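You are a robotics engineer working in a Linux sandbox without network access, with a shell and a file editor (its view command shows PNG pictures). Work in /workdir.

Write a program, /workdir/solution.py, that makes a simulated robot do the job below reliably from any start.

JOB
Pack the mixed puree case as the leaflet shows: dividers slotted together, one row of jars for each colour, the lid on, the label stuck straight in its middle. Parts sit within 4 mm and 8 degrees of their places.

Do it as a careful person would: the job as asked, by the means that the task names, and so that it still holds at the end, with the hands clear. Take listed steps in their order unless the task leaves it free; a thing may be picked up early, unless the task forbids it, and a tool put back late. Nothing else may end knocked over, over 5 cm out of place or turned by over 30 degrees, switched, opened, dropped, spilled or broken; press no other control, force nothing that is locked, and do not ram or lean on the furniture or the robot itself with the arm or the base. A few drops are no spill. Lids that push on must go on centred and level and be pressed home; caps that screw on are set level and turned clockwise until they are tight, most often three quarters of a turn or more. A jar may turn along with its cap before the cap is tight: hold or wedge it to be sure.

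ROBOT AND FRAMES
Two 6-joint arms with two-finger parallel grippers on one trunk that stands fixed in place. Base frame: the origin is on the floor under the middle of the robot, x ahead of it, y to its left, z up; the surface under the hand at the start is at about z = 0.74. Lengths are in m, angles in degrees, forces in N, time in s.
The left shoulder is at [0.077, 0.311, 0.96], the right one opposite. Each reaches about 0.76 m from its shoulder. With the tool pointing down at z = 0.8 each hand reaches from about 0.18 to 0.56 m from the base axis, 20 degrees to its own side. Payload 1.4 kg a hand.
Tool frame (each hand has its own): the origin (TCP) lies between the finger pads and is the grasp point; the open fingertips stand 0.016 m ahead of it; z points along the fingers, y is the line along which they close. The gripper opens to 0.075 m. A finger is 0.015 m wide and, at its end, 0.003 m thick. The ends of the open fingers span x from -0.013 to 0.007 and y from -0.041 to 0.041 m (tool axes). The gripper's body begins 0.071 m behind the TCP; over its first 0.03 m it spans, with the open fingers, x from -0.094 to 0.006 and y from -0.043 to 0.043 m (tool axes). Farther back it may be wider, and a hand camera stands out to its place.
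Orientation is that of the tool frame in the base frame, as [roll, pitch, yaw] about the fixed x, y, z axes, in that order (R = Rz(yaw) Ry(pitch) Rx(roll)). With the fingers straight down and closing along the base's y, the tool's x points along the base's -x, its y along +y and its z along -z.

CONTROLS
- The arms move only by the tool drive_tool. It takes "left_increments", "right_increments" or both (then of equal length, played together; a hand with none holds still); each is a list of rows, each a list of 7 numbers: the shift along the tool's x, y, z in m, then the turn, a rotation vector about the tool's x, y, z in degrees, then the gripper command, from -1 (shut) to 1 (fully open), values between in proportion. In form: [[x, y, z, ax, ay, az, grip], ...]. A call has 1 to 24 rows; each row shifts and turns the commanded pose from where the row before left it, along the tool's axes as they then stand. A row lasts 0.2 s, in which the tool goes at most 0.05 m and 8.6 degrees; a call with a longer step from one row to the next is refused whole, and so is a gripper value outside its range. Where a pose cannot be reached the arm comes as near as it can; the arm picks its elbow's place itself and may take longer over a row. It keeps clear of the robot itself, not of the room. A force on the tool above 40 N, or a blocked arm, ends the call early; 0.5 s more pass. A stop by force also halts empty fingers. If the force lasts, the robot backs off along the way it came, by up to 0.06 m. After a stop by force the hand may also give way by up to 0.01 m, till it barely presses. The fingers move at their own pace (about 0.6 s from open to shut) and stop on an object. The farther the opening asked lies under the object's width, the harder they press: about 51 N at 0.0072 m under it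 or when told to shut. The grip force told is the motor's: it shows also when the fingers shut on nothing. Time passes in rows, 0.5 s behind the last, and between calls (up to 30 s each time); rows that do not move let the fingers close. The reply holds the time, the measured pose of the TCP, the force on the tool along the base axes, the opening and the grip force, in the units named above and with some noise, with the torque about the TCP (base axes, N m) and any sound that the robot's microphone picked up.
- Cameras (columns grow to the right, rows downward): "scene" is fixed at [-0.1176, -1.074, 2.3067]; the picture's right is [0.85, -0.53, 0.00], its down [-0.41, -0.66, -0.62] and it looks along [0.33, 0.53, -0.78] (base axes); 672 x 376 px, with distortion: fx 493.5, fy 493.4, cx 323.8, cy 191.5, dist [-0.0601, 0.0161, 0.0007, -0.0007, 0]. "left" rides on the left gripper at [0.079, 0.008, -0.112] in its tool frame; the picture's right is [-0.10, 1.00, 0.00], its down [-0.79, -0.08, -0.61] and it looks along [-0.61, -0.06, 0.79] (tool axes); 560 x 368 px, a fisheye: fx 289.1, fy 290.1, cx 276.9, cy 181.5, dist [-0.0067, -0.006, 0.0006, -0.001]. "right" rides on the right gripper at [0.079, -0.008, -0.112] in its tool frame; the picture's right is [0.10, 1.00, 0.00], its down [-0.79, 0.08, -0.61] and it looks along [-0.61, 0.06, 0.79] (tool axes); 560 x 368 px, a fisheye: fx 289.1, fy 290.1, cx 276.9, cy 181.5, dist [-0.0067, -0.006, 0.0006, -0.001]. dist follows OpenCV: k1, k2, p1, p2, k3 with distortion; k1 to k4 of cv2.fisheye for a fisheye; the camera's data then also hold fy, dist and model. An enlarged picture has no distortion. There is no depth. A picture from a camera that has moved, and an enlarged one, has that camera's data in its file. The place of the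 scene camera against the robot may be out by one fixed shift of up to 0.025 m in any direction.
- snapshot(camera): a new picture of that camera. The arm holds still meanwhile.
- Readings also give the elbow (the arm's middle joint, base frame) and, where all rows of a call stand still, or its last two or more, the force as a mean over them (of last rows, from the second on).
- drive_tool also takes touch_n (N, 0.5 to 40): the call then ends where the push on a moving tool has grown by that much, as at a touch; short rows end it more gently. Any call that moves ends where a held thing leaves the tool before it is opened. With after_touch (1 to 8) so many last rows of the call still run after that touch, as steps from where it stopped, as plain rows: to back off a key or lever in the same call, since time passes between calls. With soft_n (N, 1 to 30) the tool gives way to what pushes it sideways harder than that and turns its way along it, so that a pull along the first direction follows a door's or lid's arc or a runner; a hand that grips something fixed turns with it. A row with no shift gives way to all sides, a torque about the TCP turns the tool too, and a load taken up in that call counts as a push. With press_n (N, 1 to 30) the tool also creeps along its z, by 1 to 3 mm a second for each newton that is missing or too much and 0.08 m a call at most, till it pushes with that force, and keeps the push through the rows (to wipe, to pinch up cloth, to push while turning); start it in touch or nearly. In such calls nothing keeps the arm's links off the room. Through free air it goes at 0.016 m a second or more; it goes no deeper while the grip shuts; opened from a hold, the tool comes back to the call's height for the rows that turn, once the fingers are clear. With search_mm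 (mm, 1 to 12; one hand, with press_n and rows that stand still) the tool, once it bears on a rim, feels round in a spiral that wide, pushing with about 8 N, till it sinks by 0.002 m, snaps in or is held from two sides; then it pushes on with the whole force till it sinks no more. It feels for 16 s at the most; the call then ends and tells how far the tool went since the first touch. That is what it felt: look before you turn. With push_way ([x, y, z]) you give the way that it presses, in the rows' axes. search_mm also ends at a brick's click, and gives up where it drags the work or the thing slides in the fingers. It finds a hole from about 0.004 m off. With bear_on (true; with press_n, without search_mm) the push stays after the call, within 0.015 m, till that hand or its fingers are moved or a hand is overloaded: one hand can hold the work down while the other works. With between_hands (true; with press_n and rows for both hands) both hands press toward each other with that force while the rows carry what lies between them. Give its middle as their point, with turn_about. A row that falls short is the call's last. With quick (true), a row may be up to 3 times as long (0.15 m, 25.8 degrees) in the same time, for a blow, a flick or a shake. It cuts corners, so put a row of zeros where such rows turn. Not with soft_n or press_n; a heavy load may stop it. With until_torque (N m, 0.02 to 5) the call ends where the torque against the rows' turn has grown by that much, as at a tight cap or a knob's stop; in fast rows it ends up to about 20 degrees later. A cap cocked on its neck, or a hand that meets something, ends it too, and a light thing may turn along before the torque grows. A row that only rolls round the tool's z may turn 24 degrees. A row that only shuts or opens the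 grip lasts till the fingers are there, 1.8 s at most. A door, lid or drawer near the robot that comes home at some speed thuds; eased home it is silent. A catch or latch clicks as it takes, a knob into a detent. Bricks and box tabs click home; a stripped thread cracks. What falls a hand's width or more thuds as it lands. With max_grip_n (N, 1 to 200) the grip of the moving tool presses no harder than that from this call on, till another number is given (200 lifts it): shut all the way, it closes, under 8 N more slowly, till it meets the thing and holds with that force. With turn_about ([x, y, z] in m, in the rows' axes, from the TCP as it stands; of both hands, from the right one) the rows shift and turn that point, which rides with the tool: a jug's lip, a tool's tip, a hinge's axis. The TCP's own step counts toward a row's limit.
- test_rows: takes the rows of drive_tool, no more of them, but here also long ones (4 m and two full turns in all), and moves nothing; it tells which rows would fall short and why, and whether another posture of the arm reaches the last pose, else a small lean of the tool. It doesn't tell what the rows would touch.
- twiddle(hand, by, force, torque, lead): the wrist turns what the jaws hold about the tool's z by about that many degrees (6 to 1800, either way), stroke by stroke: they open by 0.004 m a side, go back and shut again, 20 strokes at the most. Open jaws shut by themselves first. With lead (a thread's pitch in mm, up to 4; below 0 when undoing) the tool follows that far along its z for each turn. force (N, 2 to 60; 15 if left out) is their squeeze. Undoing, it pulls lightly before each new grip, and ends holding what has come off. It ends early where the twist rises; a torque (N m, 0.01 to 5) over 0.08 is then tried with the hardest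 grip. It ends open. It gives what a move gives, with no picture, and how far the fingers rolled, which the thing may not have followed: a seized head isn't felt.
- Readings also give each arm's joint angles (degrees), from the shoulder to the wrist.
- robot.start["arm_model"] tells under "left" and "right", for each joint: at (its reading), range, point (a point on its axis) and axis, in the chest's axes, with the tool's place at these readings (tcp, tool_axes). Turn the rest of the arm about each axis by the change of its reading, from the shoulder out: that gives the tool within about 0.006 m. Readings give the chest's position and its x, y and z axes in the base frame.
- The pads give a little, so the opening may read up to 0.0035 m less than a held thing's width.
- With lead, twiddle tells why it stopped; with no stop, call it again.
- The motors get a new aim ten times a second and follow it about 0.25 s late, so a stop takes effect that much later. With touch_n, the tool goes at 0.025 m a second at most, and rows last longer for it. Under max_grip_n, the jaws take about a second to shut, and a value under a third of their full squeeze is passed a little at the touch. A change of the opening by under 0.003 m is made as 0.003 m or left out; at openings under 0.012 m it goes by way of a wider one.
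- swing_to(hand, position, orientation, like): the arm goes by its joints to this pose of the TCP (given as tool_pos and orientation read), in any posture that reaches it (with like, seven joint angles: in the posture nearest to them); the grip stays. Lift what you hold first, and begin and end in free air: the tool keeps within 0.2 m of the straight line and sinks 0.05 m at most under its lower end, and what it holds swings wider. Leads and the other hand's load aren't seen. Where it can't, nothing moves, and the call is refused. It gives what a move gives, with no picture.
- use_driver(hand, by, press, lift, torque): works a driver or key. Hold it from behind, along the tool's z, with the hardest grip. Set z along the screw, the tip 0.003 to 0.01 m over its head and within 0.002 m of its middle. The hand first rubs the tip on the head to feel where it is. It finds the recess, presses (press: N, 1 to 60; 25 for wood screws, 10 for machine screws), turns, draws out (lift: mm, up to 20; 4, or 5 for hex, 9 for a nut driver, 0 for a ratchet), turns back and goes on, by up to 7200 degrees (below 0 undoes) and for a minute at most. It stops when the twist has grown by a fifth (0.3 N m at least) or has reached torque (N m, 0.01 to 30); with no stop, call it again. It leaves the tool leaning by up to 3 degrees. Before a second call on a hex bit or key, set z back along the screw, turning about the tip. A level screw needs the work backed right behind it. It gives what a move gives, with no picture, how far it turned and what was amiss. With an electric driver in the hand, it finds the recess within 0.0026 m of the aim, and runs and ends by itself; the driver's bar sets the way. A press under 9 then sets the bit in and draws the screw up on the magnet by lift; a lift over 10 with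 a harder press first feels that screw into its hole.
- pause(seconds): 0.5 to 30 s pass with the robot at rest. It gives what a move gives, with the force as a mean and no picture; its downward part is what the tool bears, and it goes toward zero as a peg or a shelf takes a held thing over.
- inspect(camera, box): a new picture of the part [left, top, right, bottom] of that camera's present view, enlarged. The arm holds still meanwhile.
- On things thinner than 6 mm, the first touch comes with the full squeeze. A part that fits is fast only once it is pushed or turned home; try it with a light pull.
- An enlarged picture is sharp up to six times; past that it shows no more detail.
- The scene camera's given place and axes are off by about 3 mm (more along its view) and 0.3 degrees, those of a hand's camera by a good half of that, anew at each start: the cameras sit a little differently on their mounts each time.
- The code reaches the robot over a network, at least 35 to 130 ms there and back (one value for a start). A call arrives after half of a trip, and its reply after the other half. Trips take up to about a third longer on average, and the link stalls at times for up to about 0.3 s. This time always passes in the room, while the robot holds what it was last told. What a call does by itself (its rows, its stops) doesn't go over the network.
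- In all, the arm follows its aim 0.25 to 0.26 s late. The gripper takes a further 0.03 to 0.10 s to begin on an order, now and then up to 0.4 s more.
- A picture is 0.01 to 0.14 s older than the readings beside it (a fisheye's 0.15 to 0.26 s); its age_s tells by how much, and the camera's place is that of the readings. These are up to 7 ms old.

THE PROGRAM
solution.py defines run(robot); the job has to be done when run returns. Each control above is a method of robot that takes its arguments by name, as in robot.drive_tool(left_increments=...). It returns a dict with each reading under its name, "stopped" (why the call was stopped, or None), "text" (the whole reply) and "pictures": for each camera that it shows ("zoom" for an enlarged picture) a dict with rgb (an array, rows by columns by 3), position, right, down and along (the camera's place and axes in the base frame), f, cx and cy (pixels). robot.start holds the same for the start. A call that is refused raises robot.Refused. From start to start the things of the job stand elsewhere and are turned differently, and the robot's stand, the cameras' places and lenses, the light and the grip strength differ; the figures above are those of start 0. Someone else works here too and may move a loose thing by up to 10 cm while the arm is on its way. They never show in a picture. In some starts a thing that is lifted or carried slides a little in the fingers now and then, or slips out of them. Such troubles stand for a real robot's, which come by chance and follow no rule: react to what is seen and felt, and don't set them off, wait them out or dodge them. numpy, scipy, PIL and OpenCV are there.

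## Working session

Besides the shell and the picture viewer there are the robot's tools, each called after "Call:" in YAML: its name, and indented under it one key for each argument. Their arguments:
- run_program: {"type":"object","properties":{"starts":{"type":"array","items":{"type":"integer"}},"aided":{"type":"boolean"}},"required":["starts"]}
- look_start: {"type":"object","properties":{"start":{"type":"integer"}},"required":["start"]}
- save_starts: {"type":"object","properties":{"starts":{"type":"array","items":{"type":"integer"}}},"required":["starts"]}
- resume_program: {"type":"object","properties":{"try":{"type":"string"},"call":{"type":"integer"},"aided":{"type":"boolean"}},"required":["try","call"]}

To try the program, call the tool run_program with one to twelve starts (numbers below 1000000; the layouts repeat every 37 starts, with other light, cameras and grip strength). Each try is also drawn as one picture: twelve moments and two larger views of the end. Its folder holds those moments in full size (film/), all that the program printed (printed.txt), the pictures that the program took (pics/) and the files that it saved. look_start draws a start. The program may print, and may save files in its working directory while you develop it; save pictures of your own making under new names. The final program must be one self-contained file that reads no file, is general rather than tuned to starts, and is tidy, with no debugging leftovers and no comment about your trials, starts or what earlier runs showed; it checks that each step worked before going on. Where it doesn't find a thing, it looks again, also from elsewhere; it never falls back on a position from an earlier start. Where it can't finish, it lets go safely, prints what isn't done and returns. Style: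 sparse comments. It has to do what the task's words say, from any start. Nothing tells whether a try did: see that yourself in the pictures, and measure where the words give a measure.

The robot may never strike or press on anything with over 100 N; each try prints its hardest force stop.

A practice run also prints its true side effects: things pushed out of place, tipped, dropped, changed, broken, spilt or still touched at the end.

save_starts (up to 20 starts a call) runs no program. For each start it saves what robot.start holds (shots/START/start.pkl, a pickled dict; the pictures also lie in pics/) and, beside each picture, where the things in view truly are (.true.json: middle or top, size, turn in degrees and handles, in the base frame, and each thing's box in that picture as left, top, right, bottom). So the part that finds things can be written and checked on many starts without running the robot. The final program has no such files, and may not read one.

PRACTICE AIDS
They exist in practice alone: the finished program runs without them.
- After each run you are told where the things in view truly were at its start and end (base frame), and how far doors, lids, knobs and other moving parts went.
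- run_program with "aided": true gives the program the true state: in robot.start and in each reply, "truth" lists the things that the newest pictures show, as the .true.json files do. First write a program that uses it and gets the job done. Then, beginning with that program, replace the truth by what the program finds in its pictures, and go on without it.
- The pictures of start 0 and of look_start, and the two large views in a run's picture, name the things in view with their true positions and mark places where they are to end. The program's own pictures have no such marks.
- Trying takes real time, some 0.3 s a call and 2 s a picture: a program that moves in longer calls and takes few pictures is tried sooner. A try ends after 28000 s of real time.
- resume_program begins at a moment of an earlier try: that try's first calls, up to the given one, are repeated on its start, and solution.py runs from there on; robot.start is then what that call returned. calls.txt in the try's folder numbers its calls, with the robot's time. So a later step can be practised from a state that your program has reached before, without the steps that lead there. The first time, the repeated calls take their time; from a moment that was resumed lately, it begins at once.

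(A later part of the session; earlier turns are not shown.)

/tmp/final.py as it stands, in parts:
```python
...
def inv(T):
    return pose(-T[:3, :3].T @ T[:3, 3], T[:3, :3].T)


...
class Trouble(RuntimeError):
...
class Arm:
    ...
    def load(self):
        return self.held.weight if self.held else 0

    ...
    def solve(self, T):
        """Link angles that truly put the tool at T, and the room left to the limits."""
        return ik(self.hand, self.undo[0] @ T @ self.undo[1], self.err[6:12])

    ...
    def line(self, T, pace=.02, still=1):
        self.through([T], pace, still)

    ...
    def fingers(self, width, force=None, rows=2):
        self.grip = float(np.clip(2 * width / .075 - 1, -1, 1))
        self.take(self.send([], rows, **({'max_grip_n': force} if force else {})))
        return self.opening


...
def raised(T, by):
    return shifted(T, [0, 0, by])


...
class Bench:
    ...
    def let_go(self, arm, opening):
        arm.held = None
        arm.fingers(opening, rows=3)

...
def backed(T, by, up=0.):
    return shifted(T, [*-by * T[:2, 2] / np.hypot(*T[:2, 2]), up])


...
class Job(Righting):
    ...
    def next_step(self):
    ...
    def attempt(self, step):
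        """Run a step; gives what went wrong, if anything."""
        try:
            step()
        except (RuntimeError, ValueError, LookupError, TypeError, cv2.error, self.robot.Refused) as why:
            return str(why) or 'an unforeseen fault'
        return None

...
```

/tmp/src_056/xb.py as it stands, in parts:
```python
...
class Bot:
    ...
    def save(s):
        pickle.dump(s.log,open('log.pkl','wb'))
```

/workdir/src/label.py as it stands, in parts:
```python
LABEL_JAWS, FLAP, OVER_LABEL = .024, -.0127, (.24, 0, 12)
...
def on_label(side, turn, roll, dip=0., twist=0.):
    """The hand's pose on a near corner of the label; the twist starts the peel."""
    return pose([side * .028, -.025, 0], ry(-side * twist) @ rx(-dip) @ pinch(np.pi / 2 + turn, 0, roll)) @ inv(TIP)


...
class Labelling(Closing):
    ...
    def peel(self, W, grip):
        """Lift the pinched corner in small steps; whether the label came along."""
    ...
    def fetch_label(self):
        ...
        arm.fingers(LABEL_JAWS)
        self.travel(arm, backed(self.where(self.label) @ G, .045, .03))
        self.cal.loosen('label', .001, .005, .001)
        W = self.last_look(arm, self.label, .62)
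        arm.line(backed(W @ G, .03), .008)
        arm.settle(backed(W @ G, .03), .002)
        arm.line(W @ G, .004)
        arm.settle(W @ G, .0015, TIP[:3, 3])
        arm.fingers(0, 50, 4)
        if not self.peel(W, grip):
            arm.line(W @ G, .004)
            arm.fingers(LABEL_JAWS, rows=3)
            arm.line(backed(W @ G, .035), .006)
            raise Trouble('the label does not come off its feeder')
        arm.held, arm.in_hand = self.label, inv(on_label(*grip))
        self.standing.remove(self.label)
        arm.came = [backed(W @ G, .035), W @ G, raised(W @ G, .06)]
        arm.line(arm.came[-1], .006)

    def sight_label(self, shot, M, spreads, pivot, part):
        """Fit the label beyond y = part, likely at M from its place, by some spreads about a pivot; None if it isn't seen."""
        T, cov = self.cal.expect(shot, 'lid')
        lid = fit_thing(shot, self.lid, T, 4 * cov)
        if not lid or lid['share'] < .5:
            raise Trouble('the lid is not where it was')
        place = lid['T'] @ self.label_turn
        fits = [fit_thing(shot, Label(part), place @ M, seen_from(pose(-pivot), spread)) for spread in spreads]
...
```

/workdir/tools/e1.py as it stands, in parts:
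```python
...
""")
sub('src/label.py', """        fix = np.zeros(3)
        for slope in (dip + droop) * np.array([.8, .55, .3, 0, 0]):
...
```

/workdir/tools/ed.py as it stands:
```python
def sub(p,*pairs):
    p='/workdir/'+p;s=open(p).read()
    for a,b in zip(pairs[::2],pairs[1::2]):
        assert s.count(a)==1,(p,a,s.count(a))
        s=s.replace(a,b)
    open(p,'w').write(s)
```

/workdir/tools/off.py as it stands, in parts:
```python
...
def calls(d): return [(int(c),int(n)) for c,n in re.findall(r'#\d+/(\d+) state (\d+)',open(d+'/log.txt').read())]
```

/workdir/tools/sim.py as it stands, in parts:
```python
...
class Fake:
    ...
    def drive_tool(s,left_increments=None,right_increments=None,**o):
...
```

View /tmp/s194b.png

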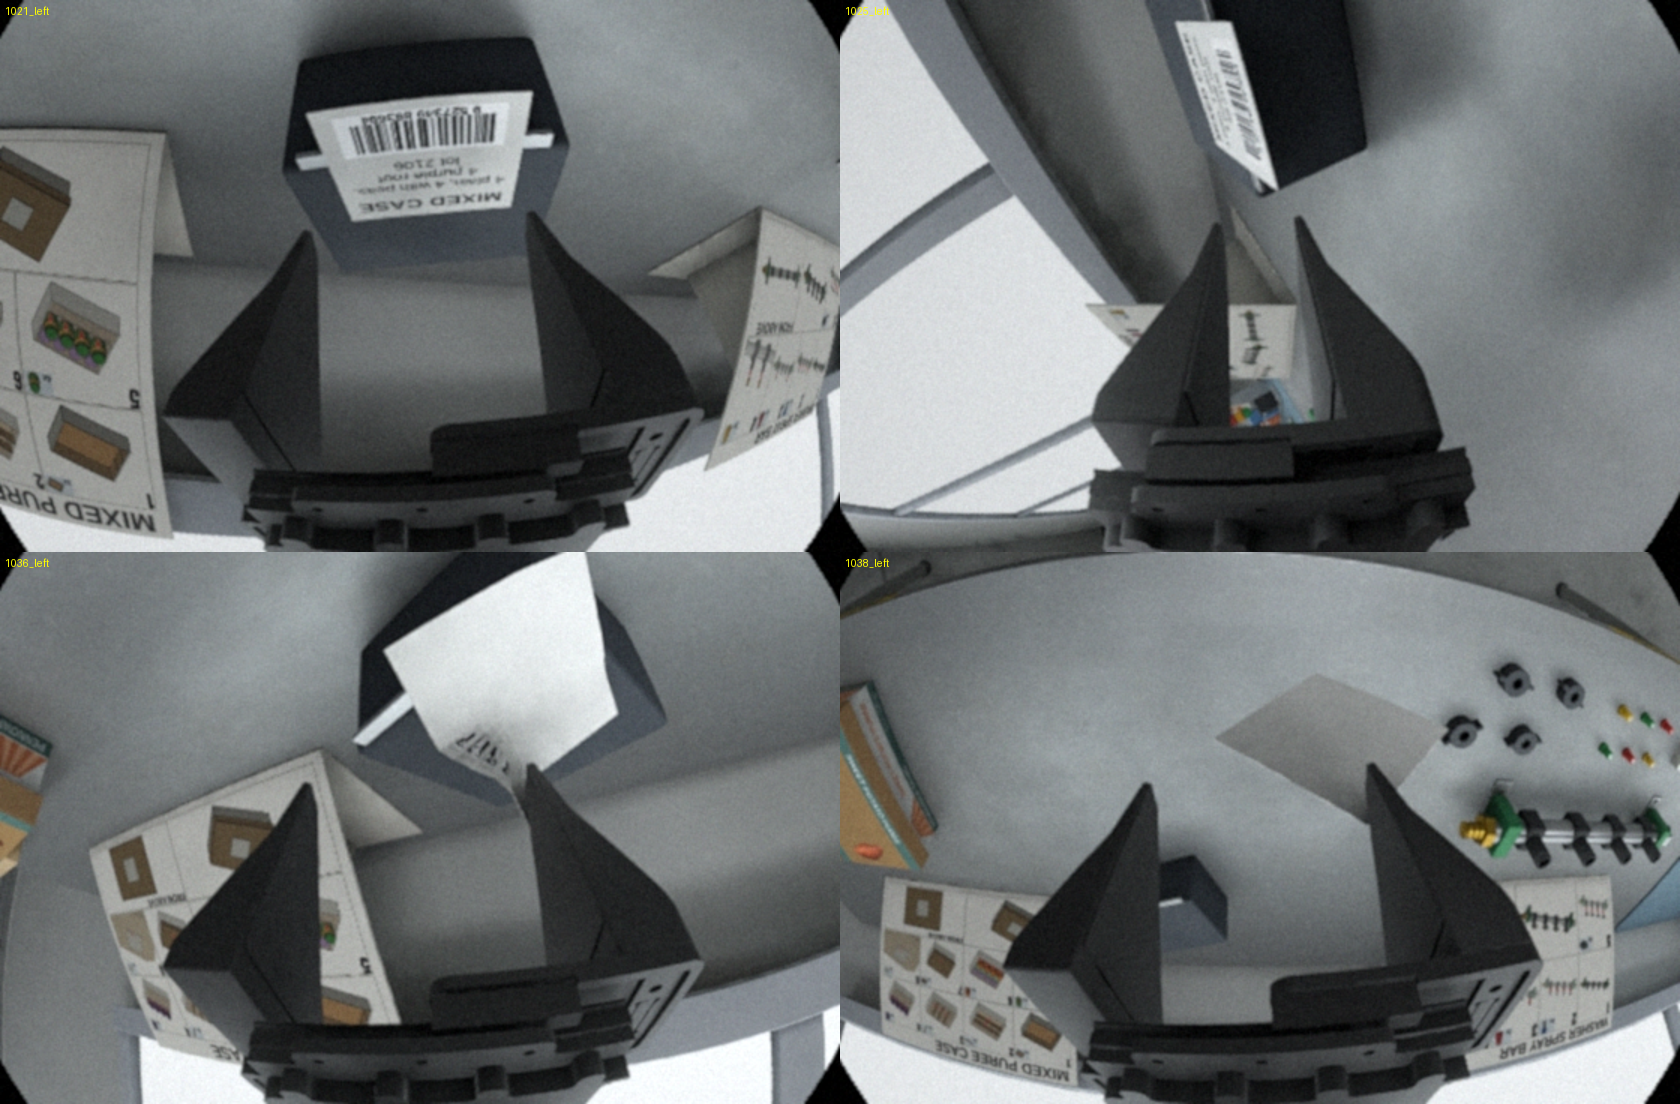

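```bash
cd /workdir; ls runs | tail -26 | tr '\n' ' '; ls runs/090_start184 | head -30 | tr '\n' ' '; echo; for r in runs/090_start18[4-8]; do echo == $r; grep -n -A16 "label plan" $r/printed.txt | cut -c1-170 | head -22; done; cat src/dbg.py | head -120
```

```text
089_start173 089_start205 090_start174 090_start175 090_start176 090_start177 090_start178 090_start185 090_start186 090_start187 090_start188 090_start205 090_start242 090_start279 091_start189 091_start190 091_start191 091_start193 091_start194 091_start195 091_start196 091_start197 091_start198 091_start199 091_start200 091_start202 
== runs/090_start185
== runs/090_start186
== runs/090_start187
== runs/090_start188


import pickle, traceback, warnings
warnings.simplefilter("ignore")
np.set_printoptions(precision=1, suppress=True, linewidth=200)
SHOTS = []
CALLS = [0]
class Counted:
    def __init__(s, robot): s._r = robot; s.start = robot.start; s.Refused = robot.Refused
    def __getattr__(s, k):
        f = getattr(s._r, k)
        def g(**kw):
            r = f(**kw); CALLS[0] += 1
            for h in ('left', 'right'):
                F = r.get(h + '_wrist_force')
                if F is not None and h + '_increments' in kw and np.linalg.norm(F) > 22: LOG('force', h, np.array(F), np.array(r[h + '_tool_pos']) * 1e3, traceback.extract_stack()[-5].name, traceback.extract_stack()[-6].name)
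            return r
        return g
def LOG(*a):
    out = []
    if a[0] == 'text' and not a[1]: return
    if a[0] == 'job': globals()['JOB'] = a[1]; return
    if a[0] == 'state': save_state(a[1], 'state_%d.pkl' % CALLS[0]); a = ('state', len(a[1].undone()))
    for x in a:
        if isinstance(x, dict): out.append('n%d/%d odd%.1f' % (x['count'], round(x['count'] / max(x['share'], 1e-3)), x['odd']))
        elif isinstance(x, np.ndarray) and x.shape == (4, 4): out.append('(%.4f %.4f %.4f|%s)' % (*x[:3, 3], Rot.from_matrix(x[:3, :3]).as_euler('xyz', degrees=True)))
        elif isinstance(x, tuple): out.append('(' + ' '.join('%.3g' % v for v in x) + ')')
        elif isinstance(x, (float, np.floating)): out.append('%.4g' % x)
        else: out.append(str(x))
    if a[0] == 'check' and a[3] is None or a[0] == 'way': return
    with open('log.txt', 'a') as f: f.write('#%d/%d ' % (len(SHOTS), CALLS[0]) + ' '.join(out) + '\n')
def _picture(self, arm):
    reply = self.robot.snapshot(camera=arm.hand)
    q0 = arm.q.copy()
    s = Shot(reply['pictures'][arm.hand], arm)
    SHOTS.append(dict(q0=q0, q=arm.q.copy(), tag='', truth=reply.get('truth'), tool=arm.tool(), in_hand=arm.in_hand, hand=arm.hand, pic=s.pic, opening=arm.opening, link=s.link, mount=arm.mount, err=arm.err.copy(),
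                      held={h: (a.held.name, a.tool() @ a.in_hand) for h, a in self.arms.items() if a.held},
                      things={t.name: self.where(t) for t in self.standing + list(self.packed) + list(self.strays)}))
    return s
Bench.picture = _picture
MOVES = []
_follow = Arm.follow
def _f(self, path, *a, **k):
    q0, way = self.q.copy(), self.way.copy()
    _follow(self, path, *a, **k)
    MOVES.append(dict(hand=self.hand, k=len(SHOTS), n=len(path), q0=q0, way0=way, way=self.way.copy(), q=self.q.copy(), want=path[-1] - self.play, cmd=ik(self.hand, self.cmd)[0], w=self.held.weight if self.held else 0, bias=self.bias.copy(), fr=self.friction.copy()))
Arm.follow = _f
_init = Shot.__init__
def _shot(self, pic, arm):
    _init(self, pic, arm); self.pic = pic
Shot.__init__ = _shot
def save_state(job, path):
    n = lambda t: t and t.name
    arms = {h: {k: (n(v) if k == 'held' else v) for k, v in vars(a).items() if k not in ('robot', 'first', 'partner')} for h, a in job.arms.items()}
    pickle.dump(dict(arms=arms, cal=(job.cal.slots, job.cal.x, job.cal.P), standing=[n(t) for t in job.standing], rack=[n(t) for t in job.rack.strips],
                     packed={n(t): T for t, T in job.packed.items()}, strays={n(t): T for t, T in job.strays.items()}, rest={k: v for k, v in vars(job).items() if isinstance(v, (np.ndarray, float, int))}), open(path, 'wb'))
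def load_state(robot, path):
    S = pickle.load(open(path, 'rb'))
    def init(a, robot, hand): a.robot = robot; a.first = None; vars(a).update(S['arms'][hand]); a.correct(a.err)
    Arm.__init__ = init
    job = Job(robot); job.jars = [Jar(c, i) for c in Jar.HUES for i in range(4)]
    by = {t.name: t for t in job.jars + job.strips + [job.case, job.rack, job.lid, job.label]}; by[None] = None
    job.cal.slots, job.cal.x, job.cal.P = S['cal']; vars(job).update(S['rest'])
    if job.lid_on: job.lid.z = job.lid.level = .818
    job.standing = [by[n] for n in S['standing']]; job.rack.strips = [by[n] for n in S['rack']]; job.packed = {by[n]: T for n, T in S['packed'].items()}
    job.strays = {by[n]: T for n, T in S.get('strays', {}).items()}
    for a in job.arms.values(): a.held = by[a.held]
    return job
_run = run
def run(robot):
    try: _run(Counted(robot))
    except Exception: LOG(traceback.format_exc()); print(traceback.format_exc().splitlines()[-1][:150])
    if 'JOB' in globals(): save_state(JOB, 'state.pkl')
    pickle.dump(dict(log=SHOTS, moves=MOVES, truth=robot.start.get('truth')), open('log.pkl', 'wb'))ls: cannot access 'runs/090_start184': No such file or directory
```

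```bash
cd /workdir; grep -n -B2 -A32 "^class Label" src/models.py; grep -n "DISPENSER\|^TIP\|^TOE\|^PAD" src/*.py; cat tools/final.py | head -60
```

```text
218-
219-
220:class Label(Thing):
221-    """The origin is the label's middle; y points to the top of its text."""
222-    name, pattern, level, yaws = 'label', LABEL_PATTERN, .815, range(-138, -40, 6)
223-    A, B, GROUND = .038, .038, (.065, .1)
224-    z, lift, strong, noise, near, share = .815, .002, .4, 2., .28, .8
225-    solids, width = [block(-A, A, -B, B, -.001, 0)], 0
226-
227-    def __init__(self, part=-B):
228-        self.part = part
229-        self.enough = .45 * len(self.edges(None))
230-
231-    def edges(self, eye):
232-        """The outline of the part beyond y = self.part."""
233-        a, b = self.A, self.B
234-        E = [edge([-a + .002, s * b, 0], [a - .002, s * b, 0], [0, -s, 0], step=.003) for s in (1, -1) if s * b >= self.part]
235-        E += [edge([s * a, self.part + .002, 0], [s * a, b - .002, 0], [-s, 0, 0], step=.003) for s in (1, -1)]
236-        return np.concatenate(E)
237-
238-
239-DISPENSER = block(-.052, .052, -.012, .085, -.075, -.001)
240-
241-
242-def fit_thing(shot, thing, T, cov, room=None):
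243-    """Track a thing from its likely pose in the camera; None where the picture doesn't bear it out."""
244-    E = thing.edges(inv(T)[:3, 3])
245-    if room:
246-        E = E[~room.hides(shot.camera()[:3, 3], apply(shot.camera() @ T, E[:, :3]))]
247-    if len(E) < thing.enough:
248-        return None
249-    fit = track(shot, T, E, thing.maps(shot), shot.free, cov, thing.strong, thing.noise, thing.slack)
250-    return fit if fit and fit['count'] >= thing.enough else None
251-
252-
src/bench.py:84:            blocks.append((self.cal.place('label'), DISPENSER))
src/models.py:239:DISPENSER = block(-.052, .052, -.012, .085, -.075, -.001)
src/shot.py:6:TIP, TOE, PAD = pose([-.001, 0, .016]), pose([.006, 0, .016]), pose([-.004, 0, .008])
src/x2.py:2:TIP = pose([-.001, 0, .016])
import ast,re,sys,collections
parts='head kin view track shot arm world find models room stray bench strips jars lid label shift right job'.split()
text=''.join(open('/workdir/src/%s.py'%p).read() for p in parts)
text=''.join(l for l in text.splitlines(True) if not re.match(r'\s*(LOG\(|if .*: LOG\()',l))
assert 'LOG' not in text
out=sys.argv[1] if len(sys.argv)>1 else '/workdir/solution.py'
open(out,'w').write(text)
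tree=ast.parse(text)
loads=collections.Counter()
for n in ast.walk(tree):
    if isinstance(n,ast.Name) and isinstance(n.ctx,ast.Load): loads[n.id]+=1
    if isinstance(n,ast.Attribute) and isinstance(n.ctx,ast.Load): loads['.'+n.attr]+=1
    if isinstance(n,ast.Constant) and isinstance(n.value,str): loads['"'+n.value]+=1
for n in tree.body:
    names=[]
    if isinstance(n,(ast.FunctionDef,ast.ClassDef)): names=[n.name]
    elif isinstance(n,(ast.Import,ast.ImportFrom)): names=[a.asname or a.name for a in n.names]
    elif isinstance(n,ast.Assign): names=[m.id for t in n.targets for m in ast.walk(t) if isinstance(m,ast.Name)]
    for x in names:
        if not loads[x] and x!='run': print('unused global',x)
    if isinstance(n,ast.ClassDef):
        for m in n.body:
            ns=[m.name] if isinstance(m,ast.FunctionDef) else [k.id for t in getattr(m,'targets',[]) for k in ast.walk(t) if isinstance(k,ast.Name)]
            for x in ns:
                if not loads['.'+x] and not x.startswith('__'): print('unused member',n.name,x, loads[x])
for n in ast.walk(tree):
    if isinstance(n,ast.Attribute) and isinstance(n.ctx,ast.Store) and not loads['.'+n.attr]: print('unused attr',n.attr,n.lineno)
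    if isinstance(n,ast.Dict):
        for k in n.keys:
            if isinstance(k,ast.Constant) and isinstance(k.value,str) and loads['"'+k.value]<2: print('key once',k.value,k.lineno)
    if isinstance(n,ast.FunctionDef):
        L={m.id for m in ast.walk(n) if isinstance(m,ast.Name) and isinstance(m.ctx,ast.Load)}
        S={m.id for m in ast.walk(n) if isinstance(m,ast.Name) and isinstance(m.ctx,ast.Store)}|{a.arg for a in n.args.args}
        for x in S-L-{'_','self'}: print('unused local',n.name,x,n.lineno)
lines=text.splitlines()
print(len(lines),'lines; longest',max(map(len,lines)),'over 125:',sum(len(l)>125 for l in lines),'over 130:',sum(len(l)>130 for l in lines))
```

```bash
cd /workdir; python - <<'E'
import glob,re
for r in sorted(glob.glob('runs/090_*')):
    L=open(r+'/log.txt').read().splitlines()
    C=[l.split() for l in open(r+'/calls.txt')]
    t={int(c[0]):(float(c[1]),c[3]) for c in C}
    i=next(k for k,l in enumerate(L) if 'label plan' in l)
    j=next(k for k,l in enumerate(L) if ' peel ' in l)
    n=int(L[j].split()[0].split('/')[1])
    s=max(k for k in t if k<n and t[k][1]=='snapshot')
    print(r[-8:],L[i][9:120]); print('    ',[round(t[k][0]-t[k-1][0],1) for k in range(s+1,n+8)], 'first peel idx',n-s, [l.split(' ',2)[2] for l in L[j:j+3]])
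E
sed -n 955,975p runs/091_start194/calls.txt
```

```text
start174 note label plan (0.5879 0.3373 0.8164|[  0.    0.  -90.2]) 1 [ 8. 90. 29.]
     [2.0, 2.6, 1.0, 1.5, 1.4, 1.4, 1.4, 1.5, 1.6, 1.6, 1.6, 5.4] first peel idx 5 ['0.006 [ 0.6 -1.4 -1.2]', '0.012 [ 0.4 -1.2  1.8]', '0.018 [-1.   0.4  0.8]']
start175 note label plan (0.6533 0.2792 0.8166|[  0.    0.  -91.8]) 1 [ 0. 90. 29.]
     [1.9, 2.7, 1.0, 1.0, 1.7, 1.4, 1.3, 1.8, 1.9, 1.6, 1.7, 1.6, 5.6] first peel idx 6 ['0.006 [-1.  -1.  -2.5]', '0.012 [-1.  -0.9  2.8]', '0.018 [-0.9 -0.6  2.4]']
start176 note label plan (0.5446 0.3788 0.8152|[   0.     0.  -101.8]) 1 [-8. 90. 29.]
     [1.8, 1.0, 2.7, 1.0, 0.9, 1.6, 1.3, 1.4, 1.0, 1.3, 1.2, 1.1, 1.4, 5.5] first peel idx 7 ['0.006 [ 1.8  0.3 -0.9]', '0.012 [-2.  -0.3 -4.2]', '0.018 [ 1.9  1.  -2.4]']
start177 note label plan (0.5822 0.2859 0.8155|[  0.    0.  -94.2]) 1 [ 8. 90. 29.]
     [2.0, 2.6, 1.0, 1.6, 1.4, 1.4, 1.1, 1.2, 1.4, 1.4, 1.6, 5.5] first peel idx 5 ['0.006 [-1.7 -2.6 -6.4]', '0.012 [ 0.1 -1.  -1.6]', '0.018 [-0.5  0.3 -1.5]']
start178  note label plan (0.5514 0.3591 0.8159|[  0.    0.  -94.4]) -1 [-16. -90.  29.]
     [1.9, 1.0, 2.6, 1.1, 1.0, 1.6, 1.6, 1.4, 1.2, 1.4, 1.5, 1.2, 1.4, 5.5] first peel idx 7 ['0.006 [-1.   2.6 -4.6]', '0.012 [-1.1  0.7 -1.6]', '0.018 [-1.2  0.3 -0.8]']
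start185 note label plan (0.6833 0.3103 0.8157|[  0.    0.  -92.4]) -1 [-8. 90. 29.]
     [2.1, 1.0, 2.5, 1.0, 1.0, 1.6, 1.5, 1.4, 1.4, 1.7, 1.8, 1.6, 1.6, 5.5] first peel idx 7 ['0.006 [-1.3  0.1 -0.5]', '0.012 [-1.1  0.5  1.4]', '0.018 [1.  0.3 3. ]']
start186 note label plan (0.5279 0.2846 0.8159|[  0.    0.  -87.3]) 1 [16. 90. 29.]
     [2.1, 2.7, 1.7, 1.4, 1.4, 1.3, 1.4, 1.3, 1.5, 1.6, 5.6] first peel idx 4 ['0.006 [-0.6 -0.9 -2. ]', '0.012 [-0.9 -0.2 -2. ]', '0.018 [-0.6  0.8 -0.3]']
start187 note label plan (0.7077 0.3257 0.8177|[  0.    0.  -60.3]) -1 [-8. 90. 29.]
     [2.0, 1.1, 2.9, 1.0, 1.1, 1.6, 1.5, 1.5, 1.6, 1.7, 1.4, 1.9, 1.4, 4.3] first peel idx 7 ['0.006 [-0.5 -0.3 -3. ]', '0.012 [ 0.4 -0.5  2.7]', '0.018 [1.1 0.8 2.8]']
start188  note label plan (0.6803 0.2920 0.8150|[  0.    0.  -79.7]) -1 [-40.  90.  29.]
     [1.8, 1.0, 2.6, 1.0, 1.0, 1.0, 1.0, 1.0, 1.6, 1.4, 1.2, 1.8, 2.0, 1.8, 1.6, 1.8, 5.5] first peel idx 10 ['0.006 [-0.9  2.8 -3.6]', '0.012 [3.2 0.6 4.3]', '0.018 [2.  0.5 6.1]']
start205  note label plan (0.7367 0.3414 0.8161|[  0.    0.  -75.3]) 1 [ 8. 90. 29.]
     [1.9, 2.7, 1.0, 6.3, 1.4, 1.5, 1.6, 1.7, 2.2, 2.2, 2.1, 4.7] first peel idx 5 ['0.006 [-2.3 -2.2 -0.5]', '0.012 [-2.5  0.3  4.7]', '0.018 [-1.8 -0.7  2.8]']
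start242 note label plan (0.7377 0.3418 0.8156|[  0.    0.  -75.1]) 1 [ 8. 90. 29.]
     [2.1, 2.6, 2.0, 1.4, 1.2, 1.6, 1.8, 1.6, 2.0, 1.6, 5.6] first peel idx 4 ['0.006 [-1.3 -2.6 -1.6]', '0.012 [-1.2 -1.8  3.2]', '0.018 [-0.9 -1.5  4.3]']
start279 note label plan (0.7389 0.3417 0.8166|[  0.    0.  -75.2]) 1 [ 8. 90. 29.]
     [1.8, 1.0, 2.7, 1.0, 2.0, 1.4, 1.4, 1.8, 1.4, 1.8, 1.7, 1.6, 4.7] first peel idx 6 ['0.006 [-1.6 -1.8 -1.8]', '0.012 [-1.3 -2.   2.6]', '0.018 [-1.2 -2.6  1.1]']
955 1458.8 s drive_tool
956 1462.8 s drive_tool
957 1463.0 s snapshot
958 1466.3 s drive_tool
959 1466.4 s snapshot
960 1468.1 s drive_tool
961 1473.6 s drive_tool
962 1476.4 s drive_tool
963 1476.6 s snapshot
964 1478.5 s drive_tool
965 1479.6 s drive_tool
966 1482.2 s drive_tool
967 1483.3 s drive_tool
968 1485.1 s drive_tool
969 1486.0 s swing_to
970 1491.5 s drive_tool
971 1492.9 s drive_tool
972 1494.4 s drive_tool
973 1498.4 s drive_tool
974 1498.6 s snapshot
975 1502.9 s drive_tool
```

```bash
cd /workdir; cat > solution.py <<'E'
def run(robot):
    print('AT 967:', robot.start.get('stopped'), robot.start['text'][:1200])
    robot.snapshot(camera='left')
    r = robot.drive_tool(left_increments=[[0.] * 6 + [-1.]] * 4, max_grip_n=50)
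    print('SHUT:', r['stopped'], r['text'][:1200])
    robot.snapshot(camera='left')
    r = robot.drive_tool(left_increments=[[0.] * 6 + [-1.]] * 4, max_grip_n=50)
    print('AGAIN:', r['stopped'], r['text'][:800])
    robot.snapshot(camera='left')
E
```

```text
(no output)
```

Call:
resume_program:
  try: "091_start194"
  call: 967

```text
start 194: the program ran to its end; ended at 1487 s after 5 calls; force stops 1, the hardest at 40 N; side effects: case label is still touched; picture: runs/092_start194/film.png
truly, at the start (base frame, m): puree case middle [0.45, -0.073, 0.777], turned 179.0 degrees; long divider strip middle [0.303, -0.356, 0.772], turned -80.0 degrees; long divider strip middle [0.332, -0.351, 0.772], turned -80.0 degrees; short divider strip middle [0.362, -0.346, 0.773], turned -80.0 degrees; short divider strip middle [0.392, -0.341, 0.773], turned -80.0 degrees; short divider strip middle [0.421, -0.336, 0.773], turned -80.0 degrees; puree jar middle [0.501, 0.505, 0.774], turned 138.0 degrees; puree jar middle [0.351, 0.226, 0.774], turned -131.0 degrees; puree jar middle [0.307, 0.425, 0.774], turned 132.0 degrees; puree jar middle [0.646, 0.151, 0.774], turned -72.0 degrees; puree jar middle [0.302, 0.337, 0.774], turned 170.0 degrees; puree jar middle [0.626, 0.039, 0.774], turned 112.0 degrees; puree jar middle [0.464, 0.162, 0.774], turned 114.0 degrees; puree jar middle [0.308, 0.096, 0.774], turned -180.0 degrees; puree jar middle [0.528, 0.415, 0.774], turned -174.0 degrees; puree jar middle [0.46, 0.078, 0.774], turned -76.0 degrees
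truly, at the end (base frame, m): puree case middle [0.452, -0.073, 0.777], turned 179.0 degrees; case lid middle [0.453, -0.072, 0.804], turned -1.0 degrees; case label middle [0.643, 0.341, 0.822], turned -67.0 degrees; label feeder middle [0.681, 0.359, 0.777], turned -66.0 degrees; strip holder middle [0.364, -0.345, 0.752], turned -80.0 degrees; lid rest middle [0.557, -0.309, 0.767], turned -92.0 degrees; nozzle cap middle [0.402, 0.675, 0.749], turned -55.0 degrees; leaflet middle [0.815, -0.006, 0.873], turned -92.0 degrees
rce: 48.6
left_joint angles: [-2.3, 41.2, 0.0, 125.4, -53.0, 113.5, 92.0]
left_elbow: [0.254, 0.308, 1.159]
right_tool_pos: [0.285, -0.4537, 1.0023]
right_orientation: [-178.7, 9.7, 169.1]
right_wrist_force: [1.1, 0.3, 0.1]
right_mean force: [1.43, -0.7, 0.31]
right_torque: [-0.01, 0.01, 0.02]
right_opening: 0.075
right_grip_force: 0.1
right_joint angles: [-32.4, 0.4, 0.0, 98.2, 71.9, 87.7, -21.1]
right_elbow: [0.0778, -0.3119, 1.2241]
left joints allow a turn about the tool's z of: [210.0, -20.0]
chest position: [-0.0, 0.0001, 0.9599]
chest axes: [[1.0, 0.0, 0.0], [0.0, 1.0, 0.0], [0.0, 0.0, 1.0]]
stops so far: 1, the hardest at 40 N
stopped in row 2 (left hand): the force on the tool passed its limit at 40 N (the readings are from after the stop); the commanded pose is now the measured one
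SHUT: None clock: 1484.9
left_tool_pos: [0.5919, 0.3476, 0.8384]
left_orientation: [-111.7, 7.3, -65.2]
left_wrist_force: [2.6, -1.1, -0.9]
left_mean force: [1.68, -0.1, 0.15]
left_torque: [0.01, 0.05, 0.02]
left_opening: 0.0
left_grip_force: 48.5
left_joint angles: [-2.3, 41.2, 0.0, 125.4, -53.0, 113.5, 92.0]
left_elbow: [0.254, 0.308, 1.159]
right_tool_pos: [0.285, -0.4537, 1.0023]
right_orientation: [-178.7, 9.7, 169.1]
right_wrist_force: [0.0, -1.0, 0.0]
right_mean force: [0.12, -0.13, -0.22]
right_torque: [-0.01, 0.02, 0.01]
right_opening: 0.075
right_grip_force: 0.1
right_joint angles: [-32.4, 0.4, 0.0, 98.2, 71.9, 87.7, -21.1]
right_elbow: [0.0778, -0.3119, 1.2241]
left joints allow a turn about the tool's z of: [210.0, -20.0]
chest position: [-0.0, 0.0001, 0.9599]
chest axes: [[1.0, 0.0, 0.0], [0.0, 1.0, 0.0], [0.0, 0.0, 1.0]]
stops so far: 1, the hardest at 40 N
AGAIN: None clock: 1486.5
left_tool_pos: [0.5919, 0.3476, 0.8384]
left_orientation: [-111.7, 7.3, -65.2]
left_wrist_force: [1.2, 0.0, -0.4]
left_mean force: [1.43, -0.1, -0.05]
left_torque: [0.06, 0.05, 0.03]
left_opening: 0.0
left_grip_force: 48.4
left_joint angles: [-2.3, 41.2, 0.0, 125.4, -53.0, 113.5, 92.0]
left_elbow: [0.254, 0.308, 1.159]
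right_tool_pos: [0.285, -0.4537, 1.0023]
right_orientation: [-178.7, 9.7, 169.1]
right_wrist_force: [-0.1, 0.1, 0.9]
right_mean force: [0.13, 0.13, -0.24]
right_torque: [0.04, 0.03, 0.0]
right_opening: 0.075
right_grip_force: 0.1
right_joint angles: [-32.4, 0.4, 0.0, 98.2, 71.9, 87.7, -21.1]
right_elbow: [0.0778, -0.3119, 1.2241]
left joints allow a turn about the tool's z of: [210.0, -20.0]
chest position: [-0.0, 0.0001, 0.9599]
chest axes: [[1.0, 0.0, 0.0], [
```

```bash
cd /workdir; cp final_091.py solution.py; ls runs | tail -2; ls runs/092*/pics | tail
```

```text
091_start202
092_start194
1031_left.json
1031_left.png
1033_left.json
1033_left.png
1035_left.json
1035_left.png
```

```bash
cd /workdir; head -c 1500 runs/092_start194/printed.txt; tail -8 runs/092_start194/calls.txt; python - <<'E'
from PIL import Image, ImageDraw
import glob
n=sorted(glob.glob('runs/092_start194/pics/*.png'))[-3:]
n=[n[0],n[-1]]
W,H=840,552
S=Image.new('RGB',(W*2,H))
for i,k in enumerate(n):
    im=Image.open(k).resize((W,H)); ImageDraw.Draw(im).text((5,5),k,fill='yellow'); S.paste(im,(i%2*W,i//2*H))
S.save('/tmp/s194c.png')
E
```

```text
AT 967: stopped in row 2 (left hand): the force on the tool passed its limit at 40 N (the readings are from after the stop); the commanded pose is now the measured one clock: 1483.3
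left_tool_pos: [0.5919, 0.3476, 0.8383]
left_orientation: [-111.7, 7.3, -65.2]
left_wrist_force: [1.0, -0.6, 0.1]
left_mean force: [-6.35, -1.4, 4.38]
left_torque: [0.03, 0.04, 0.04]
left_opening: 0.0
left_grip_force: 48.6
left_joint angles: [-2.3, 41.2, 0.0, 125.4, -53.0, 113.5, 92.0]
left_elbow: [0.254, 0.308, 1.159]
right_tool_pos: [0.285, -0.4537, 1.0023]
right_orientation: [-178.7, 9.7, 169.1]
right_wrist_force: [1.1, 0.3, 0.1]
right_mean force: [1.43, -0.7, 0.31]
right_torque: [-0.01, 0.01, 0.02]
right_opening: 0.075
right_grip_force: 0.1
right_joint angles: [-32.4, 0.4, 0.0, 98.2, 71.9, 87.7, -21.1]
right_elbow: [0.0778, -0.3119, 1.2241]
left joints allow a turn about the tool's z of: [210.0, -20.0]
chest position: [-0.0, 0.0001, 0.9599]
chest axes: [[1.0, 0.0, 0.0], [0.0, 1.0, 0.0], [0.0, 0.0, 1.0]]
stops so far: 1, the hardest at 40 N
stopped in row 2 (left hand): the force on the tool passed its limit at 40 N (the readings are from after the stop); the commanded pose is now the measured one
SHUT: None clock: 1484.9
left_tool_pos: [0.5919, 0.3476, 0.8384]
left_orientation: [-111.7, 7.3, -65.2]
left_wrist_force: [2.6, -1.1, -0.9]
left_mean force: [1.68, -0.1, 0.15]
left_torque: [0.01, 0.05, 0.02]
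left_opening: 0.0
left_grip_force: 48.5
left_joint angles: [-2.3, 41.2, 0.0, 125.4, -53.0, 113965 1479.6 s drive_tool
966 1482.2 s drive_tool
967 1483.3 s drive_tool
968 1483.4 s snapshot
969 1484.9 s drive_tool
970 1485.0 s snapshot
971 1486.5 s drive_tool
972 1486.6 s snapshot
```

View /tmp/s194c.png

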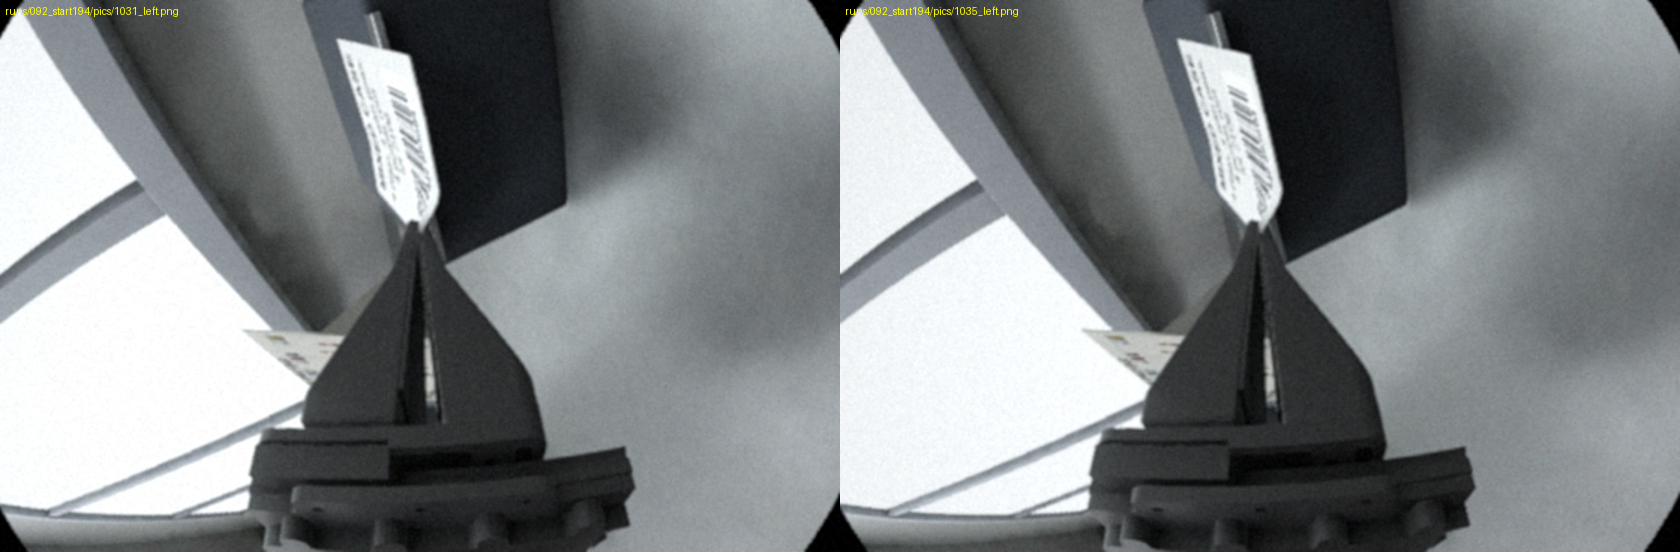

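```bash
cd /workdir; cat > /tmp/e.py <<'E'
from ed import sub
sub('src/label.py', '''        arm.fingers(0, 50, 4)
        if not self.peel(W, grip):
            arm.line(W @ G, .004)
            arm.fingers(LABEL_JAWS, rows=3)
            arm.line(backed(W @ G, .035), .006)
            raise Trouble('the label does not come off its feeder')
        arm.held, arm.in_hand = self.label, inv(on_label(*grip))
        self.standing.remove(self.label)
        arm.came = [backed(W @ G, .035), W @ G, raised(W @ G, .06)]
        arm.line(arm.came[-1], .006)
''', '''        arm.held, arm.in_hand = self.label, inv(on_label(*grip))
        arm.came = [backed(W @ G, .035), W @ G, raised(W @ G, .06)]
        self.standing.remove(self.label)
        arm.fingers(0, 50, 4)
        if not self.peel(W, grip):
            arm.line(W @ G, .004)
            self.standing.append(self.label)
            self.let_go(arm, LABEL_JAWS)
            arm.line(arm.came[0], .006)
            raise Trouble('the label does not come off its feeder')
        arm.line(arm.came[-1], .006)
''')
E
cd tools; PYTHONPATH=. python /tmp/e.py; cd ..; python tools/final.py /tmp/cand.py; diff final_091.py /tmp/cand.py; grep -n "weight" src/models.py | head; cat tools/mock.py | head -40
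cat > /tmp/flow.py <<'E'
import sys,glob,pickle,re,os
import numpy as np
from scipy.spatial.transform import Rotation as Rot
os.chdir('/tmp')
parts='head kin view track shot arm world find models room stray bench strips jars lid label shift right job dbg'.split()
G={}
exec(''.join(open('/workdir/src/%s.py'%p).read() for p in parts),G)
G['LOG']=lambda *a: print('   log',*a[1:]) if a[0]=='note' else None
class Done(BaseException): pass
class Fake:
    Refused=KeyError; start={}
    def reply(s):
        r=dict(text='',stopped=None)
        for h,T in s.T.items():
            r[h+'_tool_pos']=T[:3,3]; r[h+'_orientation']=Rot.from_matrix(T[:3,:3]).as_euler('xyz',degrees=True); r[h+'_opening']=s.o[h]
        return r
    def drive_tool(s,**k):
        for h in s.T:
            for row in k.get(h+'_increments',[]):
                s.T[h]=G['nudge'](s.T[h],np.r_[row[:3],np.radians(row[3:6])]); s.o[h]=(row[6]+1)/2*.075
                if h=='left': s.most=max(s.most,s.o[h])
            if h+'_increments' in k: s.log.append((h[0],len(k[h+'_increments']),np.round(s.T[h][:3,3]*1e3).astype(int).tolist()))
        return s.reply()
    def swing_to(s,**k): s.log.append('swing'); return s.reply()
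    def snapshot(s,**k): raise Done
for r in sorted(glob.glob('/workdir/runs/090_*'))[:12:2]:
    for f in sorted(glob.glob(r+'/state_*.pkl'),key=lambda f:int(re.findall(r'(\d+)\.pkl',f)[0])):
        if pickle.load(open(f,'rb'))['arms']['left']['held']=='label': break
    for back in (0,.02):
        R=Fake(); job=G['load_state'](R,f); a=job.left
        T=G['backed'](a.came[1],back); a.q=a.solve(T)[0]; a.cmd=G['fk']('left',a.q); a.synced=False
        R.T={h:x.cmd.copy() for h,x in job.arms.items()}; R.o={h:x.opening for h,x in job.arms.items()}; R.log=[]; R.most=0
        job.troubles=1
        try: print(job.attempt(job.take_stock) or job.attempt(job.next_step()))
        except Done: print(r[-8:],back,'reached the lid picture; widest left opening',R.most,np.round(T[:3,3]*1e3),R.log[:5])
E
timeout 100 python /tmp/flow.py
```

```text
unused local edges eye 786
unused local edges eye 983
key once purple puree 339
key once green puree 340
key once orange puree 341
key once max_grip_n 610
2903 lines; longest 127 over 125: 9 over 130: 0
2313a2314,2316
>         arm.held, arm.in_hand = self.label, inv(on_label(*grip))
>         arm.came = [backed(W @ G, .035), W @ G, raised(W @ G, .06)]
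>         self.standing.remove(self.label)
2317,2318c2320,2322
<             arm.fingers(LABEL_JAWS, rows=3)
<             arm.line(backed(W @ G, .035), .006)
---
>             self.standing.append(self.label)
>             self.let_go(arm, LABEL_JAWS)
>             arm.line(arm.came[0], .006)
2320,2322d2323
<         arm.held, arm.in_hand = self.label, inv(on_label(*grip))
<         self.standing.remove(self.label)
<         arm.came = [backed(W @ G, .035), W @ G, raised(W @ G, .06)]
7:def mix(shot, weights):
8:    return shot.rgb @ np.float32(weights)
13:    z, strong, noise, enough, weight = TABLE, .25, 1., 30, 0.
41:    enough, weight, width, slid = 12, .01, .0023, False
141:    strong, noise, slack, enough, weight, width = .15, 1.5, 1.5, 16, .17, .044
199:    GROUND, z, lift, strong, weight, width = (.135, .103), .7965, .001, .1, .05, .028
258:    total, weight = 0, 1e-6
266:        total, weight = total + w * score, weight + w
267:    score = (total / (weight + .05)).astype(np.float32)
"replay-free smoke test: a robot that follows perfectly and shows the nearest logged picture is not needed; only syntax"
import sys;exec(open('/workdir/solution.py').read());print('ok')
start174 0 reached the lid picture; widest left opening 0 [548. 309. 821.] [('l', 6, [549, 311, 833]), ('l', 5, [557, 310, 870]), ('l', 5, [561, 310, 901]), ('r', 2, [282, -451, 1007]), ('r', 19, [406, -33, 957])]
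start174 0.02 reached the lid picture; widest left opening 0 [528. 308. 821.] [('l', 6, [529, 310, 833]), ('l', 5, [537, 309, 870]), ('l', 5, [541, 308, 900]), 'swing', ('l', 6, [556, 311, 861])]
start176 0 reached the lid picture; widest left opening 0 [501. 364. 819.] [('l', 6, [500, 359, 832]), ('l', 5, [508, 360, 868]), ('l', 5, [512, 360, 900]), ('r', 2, [278, -449, 1003]), ('r', 18, [376, -56, 965])]
start176 0.02 reached the lid picture; widest left opening 0 [483. 373. 819.] [('l', 6, [482, 367, 832]), ('l', 5, [491, 366, 868]), ('l', 5, [495, 363, 899]), 'swing', ('l', 6, [510, 367, 862])]
start178 0 reached the lid picture; widest left opening 0 [514. 393. 820.] [('l', 6, [509, 393, 858]), ('l', 6, [513, 393, 893]), ('l', 5, [514, 391, 922]), ('r', 2, [275, -442, 1006]), ('r', 19, [430, -45, 959])]
start178 0.02 reached the lid picture; widest left opening 0 [495. 400. 820.] [('l', 6, [490, 400, 858]), ('l', 6, [494, 400, 892]), ('l', 5, [495, 398, 921]), 'swing', ('l', 6, [517, 398, 879])]
start186 0 reached the lid picture; widest left opening 0 [490. 252. 821.] [('l', 6, [489, 260, 829]), ('l', 5, [494, 257, 862]), ('l', 5, [496, 257, 890]), ('r', 2, [273, -444, 1003]), ('r', 15, [429, -165, 960])]
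start186 0.02 reached the lid picture; widest left opening 0 [471. 246. 821.] [('l', 6, [470, 255, 830]), ('l', 6, [477, 252, 864]), ('l', 5, [481, 250, 893]), 'swing', ('l', 6, [499, 258, 856])]
start188 0 reached the lid picture; widest left opening 0 [639. 324. 820.] [('l', 6, [632, 325, 852]), ('l', 5, [637, 326, 896]), ('r', 2, [292, -454, 1005]), ('r', 18, [429, -75, 955])]
start188 0.02 reached the lid picture; widest left opening 0 [621. 334. 820.] [('l', 6, [614, 335, 851]), ('l', 5, [619, 336, 895]), ('r', 2, [292, -454, 1005]), ('r', 18, [429, -75, 955])]
start242 0 reached the lid picture; widest left opening 0 [707. 305. 821.] [('l', 6, [705, 308, 854]), ('l', 5, [708, 308, 898]), ('r', 2, [293, -455, 1005]), ('r', 20, [423, -21, 963])]
start242 0.02 reached the lid picture; widest left opening 0 [688. 298. 821.] [('l', 6, [686, 301, 854]), ('l', 5, [689, 301, 897]), ('r', 2, [293, -455, 1005]), ('r', 20, [423, -21, 963])]
```

```bash
cd /workdir; cp /tmp/cand.py solution.py; cp solution.py final_093.py; python3 tools/mock.py
```

```text
ok
```

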